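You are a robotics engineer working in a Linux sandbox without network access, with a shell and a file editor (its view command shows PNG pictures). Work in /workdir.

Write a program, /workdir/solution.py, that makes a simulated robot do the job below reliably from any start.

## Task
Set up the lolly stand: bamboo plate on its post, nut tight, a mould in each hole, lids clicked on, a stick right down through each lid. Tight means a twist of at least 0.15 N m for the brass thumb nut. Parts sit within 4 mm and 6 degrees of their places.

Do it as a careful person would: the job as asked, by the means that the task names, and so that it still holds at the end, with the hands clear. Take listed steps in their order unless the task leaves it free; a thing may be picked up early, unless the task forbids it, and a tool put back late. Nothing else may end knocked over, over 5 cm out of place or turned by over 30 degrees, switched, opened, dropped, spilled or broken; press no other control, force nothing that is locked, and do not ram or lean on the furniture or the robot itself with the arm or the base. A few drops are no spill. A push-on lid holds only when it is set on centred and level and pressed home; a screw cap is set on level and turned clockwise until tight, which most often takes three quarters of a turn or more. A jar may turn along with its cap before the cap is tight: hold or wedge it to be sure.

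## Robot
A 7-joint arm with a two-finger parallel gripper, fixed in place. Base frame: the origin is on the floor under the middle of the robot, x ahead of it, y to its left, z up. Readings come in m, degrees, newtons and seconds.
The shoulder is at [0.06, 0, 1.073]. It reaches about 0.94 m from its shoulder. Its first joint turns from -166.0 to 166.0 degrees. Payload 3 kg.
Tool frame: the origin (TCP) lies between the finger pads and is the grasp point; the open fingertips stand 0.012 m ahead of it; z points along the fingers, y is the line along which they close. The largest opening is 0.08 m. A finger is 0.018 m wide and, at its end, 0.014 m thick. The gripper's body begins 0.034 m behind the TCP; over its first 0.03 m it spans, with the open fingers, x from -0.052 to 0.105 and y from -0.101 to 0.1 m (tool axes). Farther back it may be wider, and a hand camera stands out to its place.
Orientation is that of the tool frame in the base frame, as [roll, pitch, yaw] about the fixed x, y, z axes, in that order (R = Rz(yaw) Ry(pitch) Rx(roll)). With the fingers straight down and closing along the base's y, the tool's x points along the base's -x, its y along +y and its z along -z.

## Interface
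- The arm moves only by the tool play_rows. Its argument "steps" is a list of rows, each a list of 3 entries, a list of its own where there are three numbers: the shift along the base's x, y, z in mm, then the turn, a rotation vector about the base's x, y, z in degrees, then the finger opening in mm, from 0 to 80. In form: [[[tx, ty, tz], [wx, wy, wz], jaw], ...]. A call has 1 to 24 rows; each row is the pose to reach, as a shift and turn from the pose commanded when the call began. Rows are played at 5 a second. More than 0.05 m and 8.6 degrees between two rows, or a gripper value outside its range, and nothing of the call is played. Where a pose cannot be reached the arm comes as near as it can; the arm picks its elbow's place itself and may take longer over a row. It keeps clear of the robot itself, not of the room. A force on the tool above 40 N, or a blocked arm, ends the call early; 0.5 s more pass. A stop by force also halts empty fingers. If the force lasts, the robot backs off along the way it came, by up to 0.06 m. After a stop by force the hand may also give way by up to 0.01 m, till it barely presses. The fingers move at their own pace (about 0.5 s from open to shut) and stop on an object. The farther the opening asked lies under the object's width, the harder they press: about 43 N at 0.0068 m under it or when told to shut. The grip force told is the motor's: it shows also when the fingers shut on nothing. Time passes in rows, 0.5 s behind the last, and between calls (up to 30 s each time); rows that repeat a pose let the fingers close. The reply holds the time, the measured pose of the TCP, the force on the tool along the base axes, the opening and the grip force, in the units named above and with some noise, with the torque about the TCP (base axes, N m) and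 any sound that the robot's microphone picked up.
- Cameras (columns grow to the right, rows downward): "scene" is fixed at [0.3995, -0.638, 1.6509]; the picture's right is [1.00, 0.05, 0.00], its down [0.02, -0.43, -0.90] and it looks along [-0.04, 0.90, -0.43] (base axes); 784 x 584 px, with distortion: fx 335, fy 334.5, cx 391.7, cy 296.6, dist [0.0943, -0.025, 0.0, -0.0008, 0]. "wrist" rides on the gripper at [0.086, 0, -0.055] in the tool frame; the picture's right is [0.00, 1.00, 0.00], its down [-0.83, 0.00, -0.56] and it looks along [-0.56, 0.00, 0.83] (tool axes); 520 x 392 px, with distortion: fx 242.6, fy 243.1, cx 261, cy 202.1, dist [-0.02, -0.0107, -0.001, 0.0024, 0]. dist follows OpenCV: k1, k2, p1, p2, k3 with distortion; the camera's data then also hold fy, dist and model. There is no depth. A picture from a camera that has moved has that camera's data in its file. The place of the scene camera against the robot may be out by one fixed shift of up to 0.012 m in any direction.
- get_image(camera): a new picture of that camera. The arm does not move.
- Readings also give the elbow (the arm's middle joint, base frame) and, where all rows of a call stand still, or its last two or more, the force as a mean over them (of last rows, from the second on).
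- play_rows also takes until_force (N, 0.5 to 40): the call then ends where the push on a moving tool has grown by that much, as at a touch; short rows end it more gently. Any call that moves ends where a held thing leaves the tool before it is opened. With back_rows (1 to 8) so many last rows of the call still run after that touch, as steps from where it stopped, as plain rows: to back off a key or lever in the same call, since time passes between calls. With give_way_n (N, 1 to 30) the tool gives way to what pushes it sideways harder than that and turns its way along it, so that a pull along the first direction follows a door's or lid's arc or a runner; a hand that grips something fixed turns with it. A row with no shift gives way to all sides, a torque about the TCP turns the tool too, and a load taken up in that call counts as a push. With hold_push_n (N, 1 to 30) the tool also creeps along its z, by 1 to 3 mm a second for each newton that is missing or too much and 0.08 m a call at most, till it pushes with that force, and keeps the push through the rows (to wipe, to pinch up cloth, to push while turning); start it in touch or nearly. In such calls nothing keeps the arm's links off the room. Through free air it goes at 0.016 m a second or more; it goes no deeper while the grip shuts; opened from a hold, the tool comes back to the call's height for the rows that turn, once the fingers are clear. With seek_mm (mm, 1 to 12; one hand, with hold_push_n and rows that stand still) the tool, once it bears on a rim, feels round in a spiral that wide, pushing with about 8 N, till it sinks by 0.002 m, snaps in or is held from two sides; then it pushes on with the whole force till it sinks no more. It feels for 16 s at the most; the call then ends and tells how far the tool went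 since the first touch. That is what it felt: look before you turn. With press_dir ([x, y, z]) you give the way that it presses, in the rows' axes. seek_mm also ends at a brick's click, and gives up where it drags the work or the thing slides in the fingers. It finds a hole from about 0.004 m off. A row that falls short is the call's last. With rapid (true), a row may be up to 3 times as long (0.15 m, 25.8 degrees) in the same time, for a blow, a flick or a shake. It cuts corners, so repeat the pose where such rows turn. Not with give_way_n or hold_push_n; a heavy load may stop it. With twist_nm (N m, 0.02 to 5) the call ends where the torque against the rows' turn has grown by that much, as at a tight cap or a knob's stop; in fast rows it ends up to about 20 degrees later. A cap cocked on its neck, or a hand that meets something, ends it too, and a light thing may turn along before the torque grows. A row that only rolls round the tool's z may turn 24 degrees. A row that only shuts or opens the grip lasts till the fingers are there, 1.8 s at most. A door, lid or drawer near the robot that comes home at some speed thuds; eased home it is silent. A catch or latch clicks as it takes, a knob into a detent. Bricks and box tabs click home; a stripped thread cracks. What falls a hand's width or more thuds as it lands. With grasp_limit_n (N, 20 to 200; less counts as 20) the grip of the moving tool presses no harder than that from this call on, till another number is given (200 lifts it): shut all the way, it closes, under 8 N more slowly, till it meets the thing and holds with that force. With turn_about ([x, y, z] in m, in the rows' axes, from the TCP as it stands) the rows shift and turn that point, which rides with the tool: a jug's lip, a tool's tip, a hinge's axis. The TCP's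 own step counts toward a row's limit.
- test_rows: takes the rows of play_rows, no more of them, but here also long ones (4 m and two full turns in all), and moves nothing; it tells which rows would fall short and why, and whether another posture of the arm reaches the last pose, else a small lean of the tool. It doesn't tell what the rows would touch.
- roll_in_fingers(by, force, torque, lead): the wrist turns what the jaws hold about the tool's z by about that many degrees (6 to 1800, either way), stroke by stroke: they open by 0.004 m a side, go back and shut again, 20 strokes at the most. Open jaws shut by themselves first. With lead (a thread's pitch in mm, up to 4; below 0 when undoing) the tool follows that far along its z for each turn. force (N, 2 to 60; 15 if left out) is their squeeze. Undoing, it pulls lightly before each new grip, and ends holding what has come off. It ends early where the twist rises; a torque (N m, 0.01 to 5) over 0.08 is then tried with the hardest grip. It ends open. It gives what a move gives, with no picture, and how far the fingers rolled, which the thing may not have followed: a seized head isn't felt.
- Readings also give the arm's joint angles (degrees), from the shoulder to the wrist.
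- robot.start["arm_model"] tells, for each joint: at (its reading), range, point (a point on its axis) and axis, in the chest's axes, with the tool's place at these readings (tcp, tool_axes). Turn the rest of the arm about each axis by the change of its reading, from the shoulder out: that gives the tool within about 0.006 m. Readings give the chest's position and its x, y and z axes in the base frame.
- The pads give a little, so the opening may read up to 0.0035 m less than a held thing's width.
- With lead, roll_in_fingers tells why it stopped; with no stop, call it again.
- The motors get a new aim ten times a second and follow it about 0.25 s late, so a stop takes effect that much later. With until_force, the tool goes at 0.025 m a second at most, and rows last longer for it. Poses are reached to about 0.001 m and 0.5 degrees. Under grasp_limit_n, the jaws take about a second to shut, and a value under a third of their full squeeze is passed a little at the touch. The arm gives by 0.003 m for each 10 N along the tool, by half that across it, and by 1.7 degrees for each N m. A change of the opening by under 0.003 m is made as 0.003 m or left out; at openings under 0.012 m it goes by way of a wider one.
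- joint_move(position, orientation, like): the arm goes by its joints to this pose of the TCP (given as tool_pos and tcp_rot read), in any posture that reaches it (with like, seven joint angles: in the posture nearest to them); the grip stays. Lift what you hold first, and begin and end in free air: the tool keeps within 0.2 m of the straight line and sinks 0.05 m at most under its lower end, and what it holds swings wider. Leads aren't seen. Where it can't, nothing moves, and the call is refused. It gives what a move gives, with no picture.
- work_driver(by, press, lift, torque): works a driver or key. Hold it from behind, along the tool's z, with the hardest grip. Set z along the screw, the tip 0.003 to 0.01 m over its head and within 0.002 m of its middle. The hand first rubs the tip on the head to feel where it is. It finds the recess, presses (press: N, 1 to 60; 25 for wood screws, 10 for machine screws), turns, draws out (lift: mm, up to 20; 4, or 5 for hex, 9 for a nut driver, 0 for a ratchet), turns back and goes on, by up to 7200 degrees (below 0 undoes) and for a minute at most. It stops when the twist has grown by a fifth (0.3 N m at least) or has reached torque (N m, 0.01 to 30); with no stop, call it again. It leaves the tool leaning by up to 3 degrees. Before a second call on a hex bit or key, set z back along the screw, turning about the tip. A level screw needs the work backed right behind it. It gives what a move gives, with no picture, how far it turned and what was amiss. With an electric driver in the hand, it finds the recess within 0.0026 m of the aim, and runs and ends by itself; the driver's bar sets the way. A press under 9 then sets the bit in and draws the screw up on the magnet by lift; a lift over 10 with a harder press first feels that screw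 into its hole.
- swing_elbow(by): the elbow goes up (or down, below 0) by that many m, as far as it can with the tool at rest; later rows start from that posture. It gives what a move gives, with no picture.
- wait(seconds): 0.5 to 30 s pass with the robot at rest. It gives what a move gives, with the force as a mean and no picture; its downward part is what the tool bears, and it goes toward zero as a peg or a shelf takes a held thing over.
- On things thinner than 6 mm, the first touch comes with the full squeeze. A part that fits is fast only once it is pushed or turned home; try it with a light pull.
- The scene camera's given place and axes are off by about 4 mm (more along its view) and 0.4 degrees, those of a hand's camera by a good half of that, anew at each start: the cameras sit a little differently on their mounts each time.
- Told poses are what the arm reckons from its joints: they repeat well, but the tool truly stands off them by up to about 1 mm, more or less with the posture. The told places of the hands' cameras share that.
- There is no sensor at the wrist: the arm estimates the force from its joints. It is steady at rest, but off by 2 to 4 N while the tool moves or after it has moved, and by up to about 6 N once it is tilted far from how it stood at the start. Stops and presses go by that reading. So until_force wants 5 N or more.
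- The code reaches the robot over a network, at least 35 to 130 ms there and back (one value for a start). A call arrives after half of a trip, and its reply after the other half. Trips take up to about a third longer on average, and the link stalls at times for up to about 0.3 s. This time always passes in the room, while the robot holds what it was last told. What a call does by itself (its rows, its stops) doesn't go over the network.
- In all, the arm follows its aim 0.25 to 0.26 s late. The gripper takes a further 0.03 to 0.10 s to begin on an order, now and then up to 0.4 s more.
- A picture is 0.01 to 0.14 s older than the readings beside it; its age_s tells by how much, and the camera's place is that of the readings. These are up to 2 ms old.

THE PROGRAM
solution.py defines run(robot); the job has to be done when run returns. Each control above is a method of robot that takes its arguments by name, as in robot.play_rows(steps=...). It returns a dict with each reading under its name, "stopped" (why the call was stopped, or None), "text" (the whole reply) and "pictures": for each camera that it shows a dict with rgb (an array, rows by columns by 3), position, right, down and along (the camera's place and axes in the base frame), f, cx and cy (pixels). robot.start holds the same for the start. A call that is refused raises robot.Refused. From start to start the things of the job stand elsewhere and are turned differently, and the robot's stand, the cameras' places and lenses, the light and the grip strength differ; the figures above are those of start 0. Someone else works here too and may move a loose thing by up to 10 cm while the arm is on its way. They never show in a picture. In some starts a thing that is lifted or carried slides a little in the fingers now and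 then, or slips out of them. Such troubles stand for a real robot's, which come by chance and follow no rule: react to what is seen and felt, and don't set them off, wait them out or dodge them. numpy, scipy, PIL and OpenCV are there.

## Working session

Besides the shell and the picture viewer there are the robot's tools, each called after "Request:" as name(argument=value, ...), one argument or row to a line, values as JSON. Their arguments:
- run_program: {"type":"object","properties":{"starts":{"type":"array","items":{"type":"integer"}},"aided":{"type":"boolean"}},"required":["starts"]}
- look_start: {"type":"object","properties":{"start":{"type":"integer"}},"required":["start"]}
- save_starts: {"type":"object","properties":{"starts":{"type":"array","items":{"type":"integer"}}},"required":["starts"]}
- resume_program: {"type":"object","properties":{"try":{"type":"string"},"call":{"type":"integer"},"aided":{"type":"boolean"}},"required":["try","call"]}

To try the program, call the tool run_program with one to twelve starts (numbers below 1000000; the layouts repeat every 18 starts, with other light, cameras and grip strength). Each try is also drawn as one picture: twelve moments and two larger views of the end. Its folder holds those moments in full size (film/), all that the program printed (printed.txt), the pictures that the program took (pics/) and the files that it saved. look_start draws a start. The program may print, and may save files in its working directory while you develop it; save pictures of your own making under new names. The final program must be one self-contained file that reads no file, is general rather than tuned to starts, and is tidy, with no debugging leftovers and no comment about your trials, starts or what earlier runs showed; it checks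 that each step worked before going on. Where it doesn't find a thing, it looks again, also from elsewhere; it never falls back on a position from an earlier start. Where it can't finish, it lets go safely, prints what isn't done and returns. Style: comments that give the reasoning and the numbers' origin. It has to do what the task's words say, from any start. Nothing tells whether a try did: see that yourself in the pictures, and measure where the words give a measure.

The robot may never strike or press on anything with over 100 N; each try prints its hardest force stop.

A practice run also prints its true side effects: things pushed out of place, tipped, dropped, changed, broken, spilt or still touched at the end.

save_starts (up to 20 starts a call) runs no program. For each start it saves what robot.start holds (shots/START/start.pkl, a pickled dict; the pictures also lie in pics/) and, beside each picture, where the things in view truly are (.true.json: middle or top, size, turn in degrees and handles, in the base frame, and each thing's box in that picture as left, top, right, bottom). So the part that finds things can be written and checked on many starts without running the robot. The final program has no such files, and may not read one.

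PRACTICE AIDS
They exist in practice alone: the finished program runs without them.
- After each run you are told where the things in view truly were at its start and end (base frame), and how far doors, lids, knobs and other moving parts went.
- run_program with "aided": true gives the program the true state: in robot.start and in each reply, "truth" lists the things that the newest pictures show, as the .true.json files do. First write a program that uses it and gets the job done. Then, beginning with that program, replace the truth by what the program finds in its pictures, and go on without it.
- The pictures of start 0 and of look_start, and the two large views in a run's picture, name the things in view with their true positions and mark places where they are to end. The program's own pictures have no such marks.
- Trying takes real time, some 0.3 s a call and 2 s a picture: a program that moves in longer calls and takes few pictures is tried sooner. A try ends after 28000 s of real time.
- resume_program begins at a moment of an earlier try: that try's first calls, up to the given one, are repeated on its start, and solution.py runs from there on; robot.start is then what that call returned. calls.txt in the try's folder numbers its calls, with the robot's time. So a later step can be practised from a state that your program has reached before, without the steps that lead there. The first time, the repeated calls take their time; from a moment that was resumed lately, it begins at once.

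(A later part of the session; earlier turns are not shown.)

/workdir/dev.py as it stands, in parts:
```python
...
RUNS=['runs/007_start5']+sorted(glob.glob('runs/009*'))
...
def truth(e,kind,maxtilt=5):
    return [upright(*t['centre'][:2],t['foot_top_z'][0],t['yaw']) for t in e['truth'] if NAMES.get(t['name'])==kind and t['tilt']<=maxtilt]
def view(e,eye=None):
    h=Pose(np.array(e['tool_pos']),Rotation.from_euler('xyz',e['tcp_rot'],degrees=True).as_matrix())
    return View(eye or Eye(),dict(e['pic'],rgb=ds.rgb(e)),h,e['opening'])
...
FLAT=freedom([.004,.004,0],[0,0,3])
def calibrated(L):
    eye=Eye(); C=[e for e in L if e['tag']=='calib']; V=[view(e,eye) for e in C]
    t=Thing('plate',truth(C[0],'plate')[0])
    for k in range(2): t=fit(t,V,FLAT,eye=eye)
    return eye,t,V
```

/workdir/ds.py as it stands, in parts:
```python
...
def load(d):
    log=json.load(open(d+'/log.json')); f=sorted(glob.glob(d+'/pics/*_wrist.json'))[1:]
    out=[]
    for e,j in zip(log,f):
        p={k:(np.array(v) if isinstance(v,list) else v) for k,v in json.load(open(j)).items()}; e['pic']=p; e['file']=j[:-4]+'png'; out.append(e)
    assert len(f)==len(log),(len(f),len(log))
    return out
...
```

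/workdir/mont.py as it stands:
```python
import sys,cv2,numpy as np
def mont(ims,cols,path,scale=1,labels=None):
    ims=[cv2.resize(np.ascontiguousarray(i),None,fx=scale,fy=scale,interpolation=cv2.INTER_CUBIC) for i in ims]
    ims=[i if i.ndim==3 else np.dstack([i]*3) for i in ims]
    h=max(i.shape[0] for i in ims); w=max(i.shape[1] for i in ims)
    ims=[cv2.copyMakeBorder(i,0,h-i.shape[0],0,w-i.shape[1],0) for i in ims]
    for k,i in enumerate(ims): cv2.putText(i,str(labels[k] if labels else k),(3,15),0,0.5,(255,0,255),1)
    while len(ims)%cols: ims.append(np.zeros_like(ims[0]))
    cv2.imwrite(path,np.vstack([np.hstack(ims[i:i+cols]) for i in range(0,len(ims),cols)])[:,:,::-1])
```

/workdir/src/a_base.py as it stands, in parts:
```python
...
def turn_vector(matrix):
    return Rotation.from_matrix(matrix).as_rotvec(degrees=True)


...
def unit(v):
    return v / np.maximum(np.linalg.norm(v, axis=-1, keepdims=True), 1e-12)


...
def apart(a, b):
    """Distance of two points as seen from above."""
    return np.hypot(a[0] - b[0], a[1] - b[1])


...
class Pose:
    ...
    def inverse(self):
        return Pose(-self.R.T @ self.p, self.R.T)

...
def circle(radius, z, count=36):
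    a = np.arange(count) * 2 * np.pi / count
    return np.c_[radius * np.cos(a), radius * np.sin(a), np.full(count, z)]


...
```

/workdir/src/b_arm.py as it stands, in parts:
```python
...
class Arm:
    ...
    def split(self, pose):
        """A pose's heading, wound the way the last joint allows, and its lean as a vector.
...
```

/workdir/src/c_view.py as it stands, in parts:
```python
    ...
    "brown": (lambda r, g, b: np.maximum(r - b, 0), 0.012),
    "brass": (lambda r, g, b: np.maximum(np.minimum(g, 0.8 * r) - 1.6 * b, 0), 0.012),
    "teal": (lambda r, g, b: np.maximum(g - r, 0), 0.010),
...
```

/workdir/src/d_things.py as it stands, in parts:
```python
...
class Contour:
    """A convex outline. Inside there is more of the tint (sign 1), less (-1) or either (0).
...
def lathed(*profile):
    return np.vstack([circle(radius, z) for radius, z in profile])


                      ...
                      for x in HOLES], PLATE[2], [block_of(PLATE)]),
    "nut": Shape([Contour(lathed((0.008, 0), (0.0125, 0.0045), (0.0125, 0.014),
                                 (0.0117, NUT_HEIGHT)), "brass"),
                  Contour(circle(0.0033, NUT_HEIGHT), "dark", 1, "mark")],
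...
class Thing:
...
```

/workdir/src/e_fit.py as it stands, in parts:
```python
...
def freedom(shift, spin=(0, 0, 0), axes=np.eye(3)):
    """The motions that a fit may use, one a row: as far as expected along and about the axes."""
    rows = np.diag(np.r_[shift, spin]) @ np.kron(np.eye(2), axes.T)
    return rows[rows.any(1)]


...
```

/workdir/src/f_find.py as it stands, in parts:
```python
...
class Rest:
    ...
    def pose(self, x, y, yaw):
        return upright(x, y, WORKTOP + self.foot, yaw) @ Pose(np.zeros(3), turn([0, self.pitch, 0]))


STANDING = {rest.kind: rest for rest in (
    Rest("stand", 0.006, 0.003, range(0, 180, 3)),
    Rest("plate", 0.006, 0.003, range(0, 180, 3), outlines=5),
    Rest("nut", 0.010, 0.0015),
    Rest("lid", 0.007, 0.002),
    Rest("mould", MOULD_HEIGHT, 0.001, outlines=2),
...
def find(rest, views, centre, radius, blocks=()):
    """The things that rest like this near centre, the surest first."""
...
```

View /workdir/v/m.png

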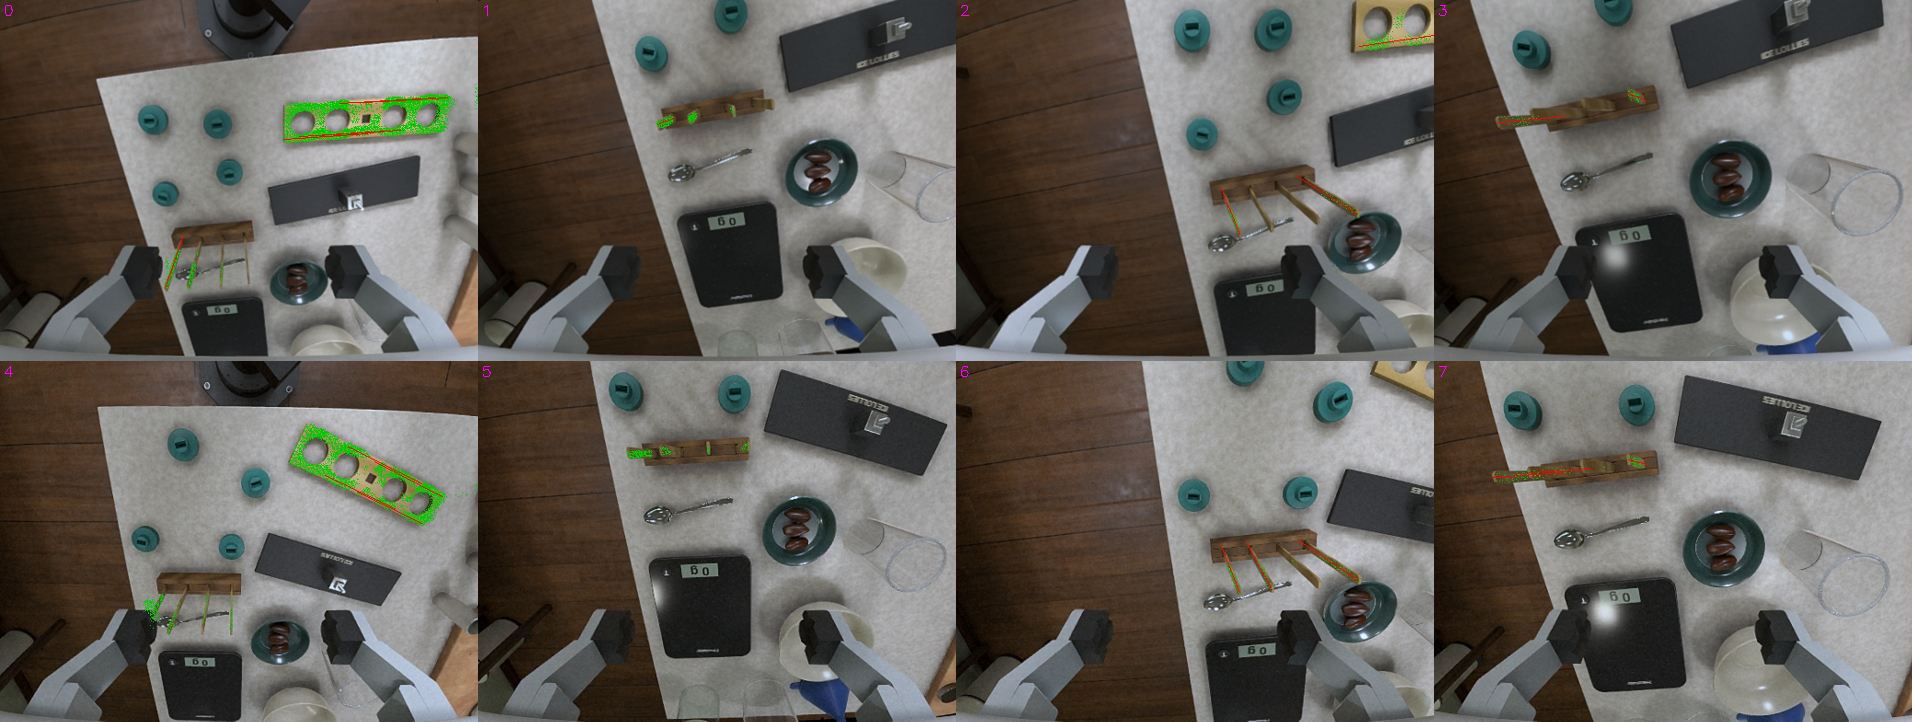

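```bash
cd /workdir && sed -i 's/    Rest("nut", 0.010, 0.0015),/    Rest("rack", 0.020, 0.003, range(0, 180, 5)),\n    Rest("nut", 0.010, 0.0015),/' src/f_find.py && cat > t7.py <<'E'
from dev import *
import dev
cv2.setNumThreads(1)
dev.FOUND=0.4
for d in sorted(glob.glob('runs/010*')):
    L=ds.load(d)
    if len(L)<20: continue
    eye=Eye(); V=[view(e,eye) for e in L]; pl=truth(L[5],'plate')[0]; t=Thing('plate',pl)
    for k in range(2): t=fit(t,V[4:8],FLAT,eye=eye)
    c=np.mean([q.p for q in truth(L[-1],'stick')],0)
    print(d[5:],' '.join('%.2f/%.0f'%(f.support,1000*apart(f.pose.p,c)) for f in find(STANDING['rack'],V[8:16],pl.p+.12*unit(pl.p*[1,1,0]),.48)),end=' | ')
E
cat > t8.py <<'E'
from dev import *
cv2.setNumThreads(1)
res={}
for d in RUNS:
    L=ds.load(d); eye,t,V=calibrated(L)
    for e in L:
        w=e['tag'].split()
        if len(w)<2 or w[1] not in('grip','lifted','over','mouth'): continue
        kind=w[0]; v=view(e,eye); T=truth(e,kind)
        if not T or e['opening']<.001: continue
        q=min(T,key=lambda q:np.linalg.norm(q.p+[0,0,{'stick':.117,'mould':.069}.get(kind,.01)]-v.hand.p))
        if w[1]=='grip': nom=v.hand.inverse()@q; 
        F=freedom([.003,.001,.003],[.5,float(sys.argv[1]),.5 if kind=='plate' else 0],v.hand.R)
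        if kind=='stick': F=freedom([0,.001,.003],[1,0,0],q.R)
        f=fit(Thing(kind,v.hand@nom),[v],F,(),14,True); r=v.hand.inverse()@f.pose; tr=v.hand.inverse()@q
        if w[1]=='grip': ref=r; res.setdefault(kind+' abs',[]).append(np.r_[(r.p-tr.p)*1000,turn_vector(r.R@tr.R.T),f.support]); continue
        x=np.r_[(r.p-ref.p)*1000,turn_vector(r.R@ref.R.T),f.support]; y=(tr.p-nom.p)*1000
        if np.abs(y).max()>1.6 or np.abs(x[:3]).max()>1.5: print(d[9:],e['tag'],x,y)
        else: res.setdefault(kind,[]).append(x)
for k,v in res.items(): v=np.array(v); print(k,len(v),'mean',v.mean(0),'sd',v.std(0),'minsup',np.sort(v[:,6])[:2])
E
export OMP_NUM_THREADS=1; python t7.py > v/o7.txt & python t8.py 0; wait; cat v/o7.txt
```

```text
start5 mould lifted [-1.86 -1.92  0.7   0.19  0.    0.    0.89] [-1.07  0.03  0.02]
start5 mould over [-0.89 -1.71 -0.54  0.07  0.    0.    0.8 ] [-0.99  0.56  0.08]
start5 mould lifted [ 3.   -0.9  -2.2   0.44 -0.   -0.    0.81] [ 0.52 -0.27 -0.13]
start5 mould over [ 3.   -0.48 -1.97  0.24 -0.    0.    0.84] [ 0.88 -0.46  0.63]
start5 mould mouth [ 3.59 -0.64 -2.56  0.37 -0.    0.    0.77] [ 1.07 -0.28  0.49]
start5 mould lifted [-3.27 -0.34  1.5   0.18 -0.    0.    0.55] [-0.03  0.6   0.31]
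start5 mould over [-2.22  0.41  1.21 -0.58 -0.    0.    0.76] [ 0.27 -0.08  0.63]
start5 mould mouth [-2.19  1.    1.19 -0.82 -0.    0.    0.67] [0.12 0.02 0.26]
start5 lid over [-0.02 -0.15  0.01  0.17 -0.   -0.    0.86] [-0.05  1.95 -1.08]
start5 lid mouth [-0.2  -0.16 -0.22  0.11 -0.   -0.    0.86] [-0.49  2.09 -0.29]
start5 lid over [ 0.04  0.34  0.57  0.2   0.   -0.    0.97] [-0.32 -1.69 -0.59]
start1 mould over [ 1.19  0.31 -1.56  0.26  0.   -0.    0.79] [0.22 0.63 0.  ]
start1 stick lifted [-0.01  0.12  0.56 -0.07 -0.   -0.    0.98] [ 0.32 -0.49  3.9 ]
start1 stick over [-0.01  0.71  0.82 -0.24 -0.   -0.    0.98] [ 0.18 -0.35  3.8 ]
start1 stick mouth [-0.01  0.85  1.03 -0.26 -0.   -0.    0.98] [-0.11 -0.28  4.  ]
start10 mould over [ 2.93  1.18 -1.87 -0.67 -0.   -0.    0.7 ] [ 0.71  0.64 -0.2 ]
start10 mould mouth [ 4.55  0.61 -3.03 -0.43 -0.   -0.    0.73] [ 0.83 -0.17  0.2 ]
start10 mould over [ 1.85  0.07 -1.12  0.13  0.   -0.    0.87] [-0.3   0.21  0.45]
start10 mould mouth [ 2.51  0.22 -1.1   0.14  0.   -0.    0.85] [-0.12  0.18 -0.02]
start10 mould over [ 3.01 -0.03 -2.14  0.19 -0.    0.    0.84] [ 0.47 -0.01  0.62]
start10 mould mouth [ 2.69  0.64 -2.09 -0.08  0.    0.    0.79] [0.54 0.19 0.54]
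start10 mould mouth [ 2.24  0.25 -1.71 -0.24 -0.   -0.    0.84] [-0.92  0.19  0.16]
start15 mould over [ 1.59 -0.25 -1.19 -0.37 -0.   -0.    0.79] [ 0.04  0.28 -0.52]
start15 mould mouth [ 1.82 -1.07 -1.54  0.21 -0.    0.    0.75] [-0.02  0.01  0.1 ]
start15 mould mouth [-0.12 -0.19 -1.5   0.65  0.   -0.    0.78] [-0.54 -0.4  -0.5 ]
start15 lid mouth [-1.35  0.22  1.54 -0.34 -0.   -0.    0.87] [-0.28 -0.21  1.28]
start15 lid over [ 0.21  0.18  4.49 -0.11  0.    0.    0.98] [ 0.49 -0.47  4.8 ]
start15 lid mouth [ 0.7   0.22  4.22 -0.13  0.   -0.    0.75] [ 0.84 -0.52  5.2 ]
start17 mould mouth [ 2.64  0.09 -2.43  0.1  -0.   -0.    0.84] [0.05 0.38 0.23]
start3 mould lifted [-1.82  0.66  0.99 -0.24  0.   -0.    0.84] [-0.27  0.2  -0.5 ]
start3 mould lifted [-1.56  0.05  1.14 -0.41  0.   -0.    0.84] [-0.31 -0.05  0.2 ]
start3 mould over [-1.95  0.11  1.27  0.37  0.   -0.    0.88] [0.21 0.07 0.7 ]
plate abs 7 mean [-0.11  0.19 -0.44 -0.2  -0.   -0.11  1.  ] sd [0.4  0.44 0.09 0.09 0.   0.26 0.  ] minsup [0.99 0.99]
plate 21 mean [-0.02  0.01  0.09  0.1  -0.   -0.    0.96] sd [0.23 0.18 0.27 0.07 0.   0.04 0.02] minsup [0.92 0.93]
nut abs 8 mean [ 3.19  0.13 -1.5   0.01  0.    0.    0.98] sd [0.52 0.59 0.31 0.05 0.   0.   0.02] minsup [0.95 0.95]
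nut 21 mean [ 0.52  0.   -0.15 -0.01 -0.   -0.    0.97] sd [0.39 0.21 0.48 0.05 0.   0.   0.02] minsup [0.93 0.93]
mould abs 28 mean [ 0.6   0.21 -0.24 -0.05 -0.    0.    0.77] sd [1.07 0.61 0.58 0.34 0.   0.   0.1 ] minsup [0.56 0.56]
mould 55 mean [ 0.21 -0.08 -0.16  0.06  0.   -0.    0.79] sd [0.58 0.31 0.5  0.28 0.   0.   0.07] minsup [0.64 0.65]
lid abs 28 mean [ 0.11  0.19 -0.42  0.03  0.   -0.    0.92] sd [0.52 0.56 0.23 0.18 0.   0.   0.05] minsup [0.81 0.83]
lid 78 mean [-0.12  0.    0.17  0.01 -0.   -0.    0.89] sd [0.4  0.25 0.4  0.16 0.   0.   0.07] minsup [0.71 0.73]
stick abs 30 mean [ 0.    0.13 -0.08 -0.11 -0.    0.01  0.74] sd [0.02 0.93 0.19 0.53 0.   0.07 0.05] minsup [0.64 0.64]
stick 63 mean [ 0.03  0.14  0.2  -0.07 -0.    0.    0.97] sd [0.08 0.56 0.55 0.24 0.   0.05 0.03] minsup [0.89 0.89]
010_start0 0.84/1 | 010_start11 0.84/2 | 010_start12 0.89/1 0.47/274 0.43/346 0.41/337 | 010_start13 0.93/1 0.43/297 0.41/350 | 010_start14 0.83/2 0.48/299 0.42/335 0.42/369 | 010_start16 0.91/1 0.48/280 0.45/350 0.41/677 | 010_start4 0.90/1 0.48/256 0.43/324 0.41/674 | 010_start5 0.85/1 0.46/683 0.42/310 0.41/256 | 010_start7 0.90/0 0.47/255 0.45/329 | 010_start8 0.84/1 0.45/295 0.45/361 0.44/328 | 010_start9 0.86/1 0.45/277 0.43/676 0.42/347 | 
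```

```bash
cd /workdir && cat > t9.py <<'E'
from dev import *
D=[]
for d in RUNS:
    L=ds.load(d); eye,t,V=calibrated(L)
    for e in L:
        if e['tag'].startswith('nut') and truth(e,'nut'): D.append((e['tag'].split()[1],view(e,eye),truth(e,'nut')[0]))
for r,z0,z1,rt,rh in [(12.5,4.5,14,11.7,3.3),(13,4.5,14,11.7,3.3),(13,4,14,12,3.3),(13.2,4,13.6,12,3.3),(12.9,4,14,12,3.5),(13,3.5,14,12,3.3)]:
    SHAPES['nut'].contours=[Contour(lathed((.008,0),(r/1e3,z0/1e3),(r/1e3,z1/1e3),(rt/1e3,.015)),'brass'),Contour(circle(rh/1e3,.015),'dark',1,'mark')]
    res={}
    for tag,v,q in D:
        hand=tag in('grip','lifted','over','mouth')
        f=fit(Thing('nut',q),[v],freedom([.003,.001,.003],axes=v.hand.R) if hand else FLAT,(),8,hand)
        res.setdefault('hand' if hand else tag,[]).append(np.r_[v.hand.R.T@(f.pose.p-q.p)*1000,f.support])
    print(r,z0,z1,rt,rh,*[(k,np.mean(v,0),np.std(v,0)[0].round(2)) for k,v in res.items()])
E
python t9.py | sed 's/array//g; s/np.float64//g'
```

```text
12.5 4.5 14 11.7 3.3 ('pre', ([0.26, 0.12, 0.  , 0.94]), (0.4)) ('hand', ([ 3.45,  0.18, -1.66,  0.97]), (0.56)) ('placed', ([ 0.74,  0.11, -0.  ,  0.89]), (0.45))
13 4.5 14 11.7 3.3 ('pre', ([0.39, 0.26, 0.  , 0.85]), (0.52)) ('hand', ([ 2.57,  0.2 , -1.16,  0.96]), (0.56)) ('placed', ([ 0.37,  0.13, -0.  ,  0.91]), (0.44))
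13 4 14 12 3.3 ('pre', ([0.51, 0.24, 0.  , 0.78]), (0.66)) ('hand', ([ 0.95,  0.2 , -0.1 ,  0.96]), (0.6)) ('placed', ([0.17, 0.14, 0.  , 0.91]), (0.47))
13.2 4 13.6 12 3.3 ('pre', ([0.49, 0.22, 0.  , 0.73]), (0.69)) ('hand', ([0.47, 0.2 , 0.16, 0.96]), (0.61)) ('placed', ([-0.03,  0.15,  0.  ,  0.9 ]), (0.49))
12.9 4 14 12 3.5 ('pre', ([0.3 , 0.27, 0.  , 0.85]), (0.62)) ('hand', ([ 1.18,  0.16, -0.21,  0.95]), (0.61)) ('placed', ([0.25, 0.13, 0.  , 0.92]), (0.43))
13 3.5 14 12 3.3 ('pre', ([0.59, 0.24, 0.  , 0.69]), (0.78)) ('hand', ([-0.32,  0.2 ,  0.59,  0.97]), (0.61)) ('placed', ([-0.05,  0.15,  0.  ,  0.9 ]), (0.52))
```

```bash
cd /workdir && sed -i 's/    "brass": (lambda r, g, b: np.maximum(np.minimum(g, 0.8 \* r) - 1.6 \* b, 0), 0.012),/    "brass": (lambda r, g, b: np.minimum(g, r) - 1.5 * b, 0.015),/' src/c_view.py && sed -i 's/^for r,z0,z1,rt,rh in .*/for r,z0,z1,rt,rh in [(13,4,14,12,3.3),(13.2,4,13.6,12,3.3),(13.2,4,13.8,11.8,3.5),(13.1,3.8,13.8,12,3.4)]:/' t9.py && python t9.py | sed 's/array//g; s/np.float64//g'
```

```text
13 4 14 12 3.3 ('pre', ([-0.16,  0.12,  0.  ,  0.98]), (0.39)) ('hand', ([ 3.66,  0.18, -2.19,  0.98]), (0.4)) ('placed', ([-0.1 ,  0.14,  0.  ,  0.93]), (0.53))
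13.2 4 13.6 12 3.3 ('pre', ([-0.35,  0.13,  0.  ,  0.97]), (0.42)) ('hand', ([ 3.21,  0.18, -1.95,  0.98]), (0.41)) ('placed', ([-0.32,  0.17,  0.  ,  0.93]), (0.54))
13.2 4 13.8 11.8 3.5 ('pre', ([-0.24,  0.14,  0.  ,  0.97]), (0.43)) ('hand', ([ 3.47,  0.17, -2.22,  0.95]), (0.41)) ('placed', ([-0.25,  0.17,  0.  ,  0.93]), (0.55))
13.1 3.8 13.8 12 3.4 ('pre', ([-0.31,  0.13,  0.  ,  0.97]), (0.42)) ('hand', ([ 2.95,  0.17, -1.82,  0.97]), (0.41)) ('placed', ([-0.27,  0.16,  0.  ,  0.93]), (0.52))
```

```bash
cd /workdir && sed -i 's/lathed((0.008, 0), (0.0125, 0.0045), (0.0125, 0.014),/lathed((0.008, 0), (0.013, 0.004), (0.013, 0.014),/; s/(0.0117, NUT_HEIGHT)), "brass")/(0.012, NUT_HEIGHT)), "brass")/' src/d_things.py; python t8.py 0 | grep nut; cat src/x_reach.py | head -20; cut -c1-420 runs/008_start5/printed.txt | head -8; grep -h SEEK runs/009*/out.txt | cut -c1-400 | head -5
```

```text
nut abs 8 mean [ 3.78  0.17 -2.25  0.    0.   -0.    0.99] sd [0.35 0.58 0.22 0.04 0.   0.   0.01] minsup [0.97 0.98]
nut 21 mean [-0.11 -0.06  0.22  0.    0.    0.    0.97] sd [0.4  0.2  0.38 0.06 0.   0.   0.02] minsup [0.9  0.94]
def run(robot):
    a=Arm(robot)
    for az,h,t,z in ((50,50,0,1.1),(50,140,0,1.1),(50,230,30,1.1),(50,140,25,1.1),(50,0,25,1.1)):
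        P=lambda r:Pose(np.r_[a.shoulder[:2]+r*turn([0,0,az])[:2,0],z],hand_axes(h,t))
        a.move(P(.6)); r=.6
        while a.spare_reach(P(r))>.03: r+=.001
        for k in range(9):
            q=P(r+.004*k); rows=[[(1000*(q.p-a.aim.p)).tolist(),[0,0,0],80]]
            tr=robot.test_rows(steps=rows)
            st=a.play(a.between(a.aim,q,.04))
            err=np.linalg.norm(a.pose.p-q.p)
            if k>4 or err>.002: print(h,t,round(r+.004*k,3),round(a.spare_reach(q),4),round(err,4),round(a.spare_roll(q)),a.reading['joint angles'],st,tr['text'][:200],a.reading['text'].split('\n')[-1][:200] if err>.002 else '')
            if err>.002: a.aim=a.pose; break
        a.move(P(.6))
    print({k:v for k,v in tr.items()})
50 0 0.757 0.0107 0.0004 119 [43.0, 45.7, 14.5, 47.0, -10.5, 88.3, 3.5] None every row is in reach 
50 0 0.761 0.007 0.0002 119 [43.6, 47.9, 14.3, 43.0, -10.7, 89.9, 3.3] None every row is in reach 
50 0 0.765 0.0032 0.0006 119 [44.5, 51.0, 14.0, 37.3, -11.0, 92.4, 2.9] None every row is in reach 
50 0 0.769 -0.0006 0.0009 119 [46.8, 58.7, 13.1, 23.1, -11.5, 98.6, 1.9] None every row is in reach 
140 0 0.757 0.0107 0.0009 119 [40.6, 46.7, 19.7, 46.0, -14.1, 89.0, -85.3] None every row is in reach 
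140 0 0.761 0.007 0.0004 119 [41.4, 48.7, 19.4, 42.5, -14.4, 90.5, -85.6] None every row is in reach 
140 0 0.765 0.0032 0.0008 119 [42.6, 51.8, 19.0, 36.6, -14.7, 93.0, -86.1] None every row is in reach 
140 0 0.769 -0.0006 0.0009 119 [45.7, 56.8, 14.8, 26.9, -12.4, 97.0, -87.6] None every row is in reach 
   SEEK [-0.3 -1.1 -0.2] ['chest position: [-0.0, -0.0001, 1.073]', 'chest axes: [[1.0, 0.0, 0.0], [0.0, 1.0, -0.0001], [0.0, 0.0001, 1.0]]']
   SEEK [ 0.2 -0.7 -0.8] ['chest axes: [[1.0, 0.0, 0.0], [0.0, 1.0, 0.0], [0.0, 0.0, 1.0]]', 'stopped in row 3: it sank and bears again, or is held from two sides; the commanded pose is now the measured one']
   SEEK [ 0.2  0.4 -0.1] ['chest axes: [[1.0, 0.0, 0.0], [0.0, 1.0, 0.0], [0.0, 0.0, 1.0]]', 'stopped in row 3: it sank and bears again, or is held from two sides; the commanded pose is now the measured one']
   SEEK [-0.1 -0.3  0.4] ['chest axes: [[1.0, 0.0, 0.0], [0.0, 1.0, 0.0], [0.0, 0.0, 1.0]]', 'stopped in row 3: it sank and bears again, or is held from two sides; the commanded pose is now the measured one']
```

```bash
cd /workdir && ls -la . src && cat src/a_base.py src/b_arm.py
```

```text
.:
total 160
drwxr-xr-x  8 agent agent  4096 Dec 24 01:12 .
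drwxr-xr-x 22 root  root   4096 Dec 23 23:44 ..
-rw-r--r--  1 agent agent   248 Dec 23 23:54 cal0.npy
-rw-r--r--  1 agent agent  1838 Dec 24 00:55 dev.py
-rw-r--r--  1 agent agent   437 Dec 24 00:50 ds.py
-rw-r--r--  1 agent agent   675 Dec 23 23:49 ls_starts.py
-rw-r--r--  1 agent agent   758 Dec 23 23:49 m.py
-rw-r--r--  1 agent agent  4126 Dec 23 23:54 meas.py
-rw-r--r--  1 agent agent  1755 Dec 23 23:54 meas2.py
-rw-r--r--  1 agent agent  4552 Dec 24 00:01 mech.py
-rw-r--r--  1 agent agent   654 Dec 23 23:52 mont.py
drwxr-xr-x  2 agent agent  4096 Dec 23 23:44 pics
drwxr-xr-x 27 agent agent  4096 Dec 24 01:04 runs
drwxr-xr-x 20 agent agent  4096 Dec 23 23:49 shots
-rw-r--r--  1 agent agent   734 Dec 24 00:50 slides.py
-rw-r--r--  1 agent agent 15065 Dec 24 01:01 solution.py
drwxr-xr-x  2 agent agent  4096 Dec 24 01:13 src
drwxr-xr-x  3 agent agent  4096 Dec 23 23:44 start0
-rw-r--r--  1 agent agent 27092 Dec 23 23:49 starts.txt
-rw-r--r--  1 agent agent  1208 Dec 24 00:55 t1.py
-rw-r--r--  1 agent agent  2271 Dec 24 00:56 t2.py
-rw-r--r--  1 agent agent  1254 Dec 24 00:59 t3.py
-rw-r--r--  1 agent agent   521 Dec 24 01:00 t4.py
-rw-r--r--  1 agent agent  1283 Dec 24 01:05 t5.py
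-rw-r--r--  1 agent agent   903 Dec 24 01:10 t6.py
-rw-r--r--  1 agent agent   500 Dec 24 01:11 t7.py
-rw-r--r--  1 agent agent  1216 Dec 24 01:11 t8.py
-rw-r--r--  1 agent agent   860 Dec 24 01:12 t9.py
drwxr-xr-x  2 agent agent  4096 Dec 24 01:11 v

src:
total 76
drwxr-xr-x 2 agent agent 4096 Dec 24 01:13 .
drwxr-xr-x 8 agent agent 4096 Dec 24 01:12 ..
-rw-r--r-- 1 agent agent 4540 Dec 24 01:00 a_base.py
-rw-r--r-- 1 agent agent 7730 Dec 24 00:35 b_arm.py
-rw-r--r-- 1 agent agent 4481 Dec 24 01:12 c_view.py
-rw-r--r-- 1 agent agent 3848 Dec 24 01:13 d_things.py
-rw-r--r-- 1 agent agent 7311 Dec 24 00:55 e_fit.py
-rw-r--r-- 1 agent agent 8032 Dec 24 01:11 f_find.py
-rw-r--r-- 1 agent agent 1777 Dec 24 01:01 x_log.py
-rw-r--r-- 1 agent agent  866 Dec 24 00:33 x_reach.py
-rw-r--r-- 1 agent agent 1018 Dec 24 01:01 x_survey.py
-rw-r--r-- 1 agent agent 8976 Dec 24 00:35 x_truthjob.py
"""Sets up the lolly stand: plate, nut, four moulds, four lids, four sticks.

All measuring is done with the wrist camera, whose mounting is first calibrated on the
plate. Every part goes through the same cycle: look, plan a grasp that also suits the
placing, look again from close by, grip, measure the part in the hand, measure its place,
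lower it by feel, and check the result. A cycle that fails begins again with a fresh look.

Lengths are in metres and angles in degrees unless a name says otherwise.
"""
from dataclasses import dataclass
from functools import cached_property, lru_cache

import cv2
import numpy as np
from scipy import ndimage
from scipy.spatial.transform import Rotation

# ---------------------------------------------------------------------------- the kit
# Measured sizes of the parts. A part's frame has its origin in the middle of its foot,
# z up its axis and x along its length (plate, stand), slot (lid) or width (stick).
WORKTOP = 0.900                          # standard height of a kitchen worktop
BASE = (0.244, 0.072, 0.010)             # the stand's dark foot
POST_WIDTH, SHOULDER, STUD_TOP = 0.022, 0.046, 0.067
PLATE = (0.240, 0.054, 0.008)
HOLES, HOLE_RADIUS = (-0.093, -0.042, 0.042, 0.093), 0.0182
NUT_RADIUS, NUT_HEIGHT, PITCH = 0.0135, 0.015, 0.001     # M6 thread
MOULD_RADIUS, MOULD_HEIGHT, MOULD_FLOOR = 0.0175, 0.078, 0.004
LID_RADIUS, LID_HEIGHT, LID_OVERLAP = 0.021, 0.022, 0.008
STICK = (0.010, 0.003, 0.125)
RACK, RACK_FLOOR = (0.139, 0.027, 0.027), 0.004
GLASS_RADIUS, GLASS_HEIGHT = 0.036, 0.109                # a tumbler, to be kept clear of

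# Height of each part's foot over the stand's foot, once it is home.
SEAT = {"plate": SHOULDER, "nut": SHOULDER + PLATE[2], "mould": BASE[2],
        "lid": BASE[2] + MOULD_HEIGHT - LID_OVERLAP, "stick": BASE[2] + MOULD_FLOOR}
GRIP_WIDTH = {"plate": PLATE[1], "nut": 2 * NUT_RADIUS, "mould": 2 * MOULD_RADIUS,
              "lid": 2 * LID_RADIUS, "stick": STICK[1]}
UP = np.array([0.0, 0.0, 1.0])


class Setback(Exception):
    """A step did not work; it may be tried again after a fresh look."""


# ---------------------------------------------------------------------------- geometry
def turn(vector):
    """Rotation matrix of a rotation vector in degrees."""
    return cv2.Rodrigues(np.radians(np.asarray(vector, float)))[0]


def turn_vector(matrix):
    return Rotation.from_matrix(matrix).as_rotvec(degrees=True)


def turn_between(a, b):
    """The least rotation that takes the unit vector a to b."""
    axis = np.cross(a, b)
    return turn(unit(axis) * np.degrees(np.arctan2(np.linalg.norm(axis), np.dot(a, b))))


def unit(v):
    return v / np.maximum(np.linalg.norm(v, axis=-1, keepdims=True), 1e-12)


def wrap(angle, period=360.0):
    return (angle + period / 2) % period - period / 2


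def bearing(v):
    return np.degrees(np.arctan2(v[1], v[0]))


def apart(a, b):
    """Distance of two points as seen from above."""
    return np.hypot(a[0] - b[0], a[1] - b[1])


@dataclass(eq=False)
class Pose:
    p: np.ndarray
    R: np.ndarray

    def __matmul__(self, other):
        return Pose(self.p + self.R @ other.p, self.R @ other.R)

    def __call__(self, points):
        return np.asarray(points) @ self.R.T + self.p

    def inverse(self):
        return Pose(-self.R.T @ self.p, self.R.T)

    def shifted(self, by):
        return Pose(self.p + by, self.R)

    def raised(self, by):
        return self.shifted(by * UP)

    @property
    def yaw(self):
        return bearing(self.R[:, 0])

    @property
    def lean(self):
        return np.degrees(np.arccos(np.clip(self.R[2, 2], -1, 1)))


def upright(x=0.0, y=0.0, z=0.0, yaw=0.0):
    return Pose(np.array([x, y, z], float), turn([0, 0, yaw]))


def hand_axes(heading, tilt=0.0):
    """Fingers down, the camera facing along heading; a positive tilt raises the camera."""
    return turn([0, 0, heading]) @ turn([0, 180 + tilt, 0])


def circle(radius, z, count=36):
    a = np.arange(count) * 2 * np.pi / count
    return np.c_[radius * np.cos(a), radius * np.sin(a), np.full(count, z)]


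def box(x, y, z, step=np.inf):
    """Points on a box with these ranges, at most step apart (its corners by default)."""
    axes = [np.linspace(lo, hi, 2 + int(abs(hi - lo) / step)) for lo, hi in (x, y, z)]
    points = np.stack(np.meshgrid(*axes), -1).reshape(-1, 3)
    return points[((points == points.min(0)) | (points == points.max(0))).any(1)]


def slab(size):
    return box((-size[0] / 2, size[0] / 2), (-size[1] / 2, size[1] / 2), (0, size[2]))


# ---------------------------------------------------------------------------- the arm
class Arm:
    """Absolute moves on top of play_rows, whose rows count from the commanded pose."""

    ROW_SHIFT, ROW_TURN, ROW_ROLL, MAX_ROWS = 0.045, 8.0, 22.0, 24   # inside the row limits
    REACH_MARGIN = 0.008        # at full stretch the elbow may lock the wrong way

    def __init__(self, robot):
        self.robot = robot
        self.reading = robot.start
        self.aim = self.pose
        self.jaw = min(0.08, self.opening)
        self.loaded = False
        model = robot.start["arm_model"]
        points, tcp = np.array(model["point"]), np.array(model["tcp"])
        self.shoulder = points[1] + robot.start["chest position"]
        self.stretch = sum(np.linalg.norm(points[3] - points[i]) for i in (1, 5))
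        self.hand_length = np.dot(tcp - points[5], model["axis"][6])
        self.wrist_offset = np.linalg.norm(np.cross(tcp - points[5], model["axis"][6]))
        self.roll_range = model["range"][6]

    @property
    def pose(self):
        axes = Rotation.from_euler("xyz", self.reading["tcp_rot"], degrees=True).as_matrix()
        return Pose(np.array(self.reading["tool_pos"]), axes)

    @property
    def opening(self):
        return self.reading["opening"]

    def heard(self, *sounds):
        lines = [s for s in self.reading["text"].splitlines() if s.startswith("heard")]
        return any(sound in line for line in lines for sound in sounds)

    def wrist(self, pose):
        """The wrist's centre: it lies beside the tool's axis, on the shoulder's side."""
        z = pose.R[:, 2]
        behind = pose.p - self.hand_length * z
        out = behind - self.shoulder
        return behind - self.wrist_offset * unit(out - z * np.dot(out, z))

    def spare_reach(self, pose):
        return self.stretch - np.linalg.norm(self.wrist(pose) - self.shoulder)

    def split(self, pose):
        """A pose's heading, wound the way the last joint allows, and its lean as a vector.

        With the fingers down that joint reads the bearing of the tool less its heading.
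        """
        lean = turn_between(-UP, pose.R[:, 2])
        heading = bearing(-(lean.T @ pose.R)[:, 0])
        middle = bearing(pose.p - self.shoulder) - np.mean(self.roll_range)
        return middle + wrap(heading - middle), turn([0, 0, -heading]) @ turn_vector(lean)

    def spare_roll(self, pose):
        """How far the last joint would stand from its nearer limit."""
        inward = pose.R.T @ (self.wrist(pose) - pose.p)
        low, high = self.roll_range
        return (high - low) / 2 - abs(wrap(-bearing(inward) - (low + high) / 2))

    def reaches(self, pose):
        return self.spare_reach(pose) > self.REACH_MARGIN and self.spare_roll(pose) > 12

    def drawn_in(self, pose):
        """The pose, moved level towards the shoulder till the arm can stretch to it."""
        while self.spare_reach(pose) < self.REACH_MARGIN / 2:
            pose = pose.shifted(0.001 * unit((self.shoulder - pose.p) * [1, 1, 0]))
        return pose

    def between(self, start, end, step):
        """Rows on the straight line from start to end, turning the way the wrist can."""
        (h0, lean0), (h1, lean1) = self.split(start), self.split(end)
        angle = np.hypot(h1 - h0, np.linalg.norm(lean1 - lean0))
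        count = 1 + int(max(np.linalg.norm(end.p - start.p) / step, angle / self.ROW_TURN))
        while True:
            poses = [Pose(start.p + t * (end.p - start.p),
                          turn([0, 0, h0 + t * (h1 - h0)]) @ turn(lean0 + t * (lean1 - lean0))
                          @ hand_axes(0)) for t in np.linspace(0, 1, count + 1)]
            if all(np.linalg.norm(turn_vector(b.R @ a.R.T)) <= self.ROW_TURN
                   for a, b in zip(poses, poses[1:])):
                return poses[1:]
            count += 1

    def play(self, poses, **options):
        """Plays poses as rows. Returns why the arm stopped early, or None."""
        for first in range(0, len(poses), self.MAX_ROWS):
            part = poses[first:first + self.MAX_ROWS]
            rows = [[(1000 * (q.p - self.aim.p)).tolist(),
                     turn_vector(q.R @ self.aim.R.T).tolist(), 1000 * self.jaw] for q in part]
            self.reading = self.robot.play_rows(steps=rows, **options)
            self.aim = self.pose if self.reading["stopped"] else part[-1]
            if self.reading["stopped"]:
                return self.reading["stopped"]
        return None

    def move(self, *stations, step=ROW_SHIFT):
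        """Moves through free air and makes sure that the tool arrived."""
        poses = []
        for start, end in zip((self.aim,) + stations, stations):
            poses += self.between(start, end, step) + [end]     # the repeat keeps corners sharp
        stopped = self.play([self.drawn_in(pose) for pose in poses])
        if stopped:
            raise Setback(f"a move ended early ({stopped})")
        if np.linalg.norm(self.pose.p - self.aim.p) > 0.004:
            self.aim = self.pose
            raise Setback("the arm fell short of its aim")

    def feel(self, end, force=6.0, step=0.003):
        """Moves straight to end, or till the push has grown by force. True at a touch."""
        start = self.aim
        stopped = self.play(self.between(start, end, step), until_force=force)
        if stopped:
            # After a touch the commanded pose lies on the line, as far as the tool got.
            way = unit(end.p - start.p)
            self.aim = Pose(start.p + way * np.dot(self.pose.p - start.p, way), end.R)
        return bool(stopped)

    def set_jaw(self, opening):
        self.jaw = float(np.clip(opening, 0, 0.08))
        self.play([self.aim] * 3)       # the fingers may begin up to 0.5 s late


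# ---------------------------------------------------------------------------- clearance
@dataclass(eq=False)
class Block:
    """An upright obstacle: a rectangle of these half sizes, grown by radius, up to top."""
    pose: Pose
    top: float
    radius: float = 0.0
    half: tuple = (0.0, 0.0)

    def distance(self, points):
        flat = np.abs((points - self.pose.p) @ self.pose.R[:, :2]) - self.half
        side = np.linalg.norm(np.maximum(flat, 0), axis=1) - self.radius
        over = points[:, 2] - self.top
        return np.where((side > 0) & (over > 0), np.hypot(side, over), np.maximum(side, over))


def finger(opening, side, step=np.inf):
    """A finger in the tool frame: 14 mm thick at its end, twice that at its root."""
    points = box((-0.0095, 0.0095), (0, 0.014), (-0.034, 0.012), step)
    points[:, 1] = side * (opening / 2 + points[:, 1] * (1 + (0.012 - points[:, 2]) / 0.046))
    return points


@lru_cache(maxsize=None)
def hand_points(opening):
    """The hand's surface in the tool frame, after its data sheet and its look."""
    return np.vstack([
        finger(opening, 1, 0.006), finger(opening, -1, 0.006),
        box((-0.023, 0.023), (-0.102, 0.102), (-0.060, -0.034), 0.010),     # body, lower part
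        box((-0.033, 0.033), (-0.104, 0.104), (-0.130, -0.060), 0.016),     # body, upper part
        box((0.033, 0.112), (-0.020, 0.020), (-0.095, -0.044), 0.012),      # camera and strut
        box((-0.055, -0.033), (-0.030, 0.030), (-0.100, -0.048), 0.012),    # box at the back
        box((-0.050, 0.050), (-0.080, 0.080), (-0.260, -0.130), 0.030)])    # last link


def clearance(points, blocks):
    """Least distance of the points from the blocks; what is over 0.03 m is all the same."""
    least = 0.03
    for block in blocks:
        low = points[points[:, 2] < block.top + max(least, 0)]
        if len(low):
            least = min(least, block.distance(low).min())
    return least
```

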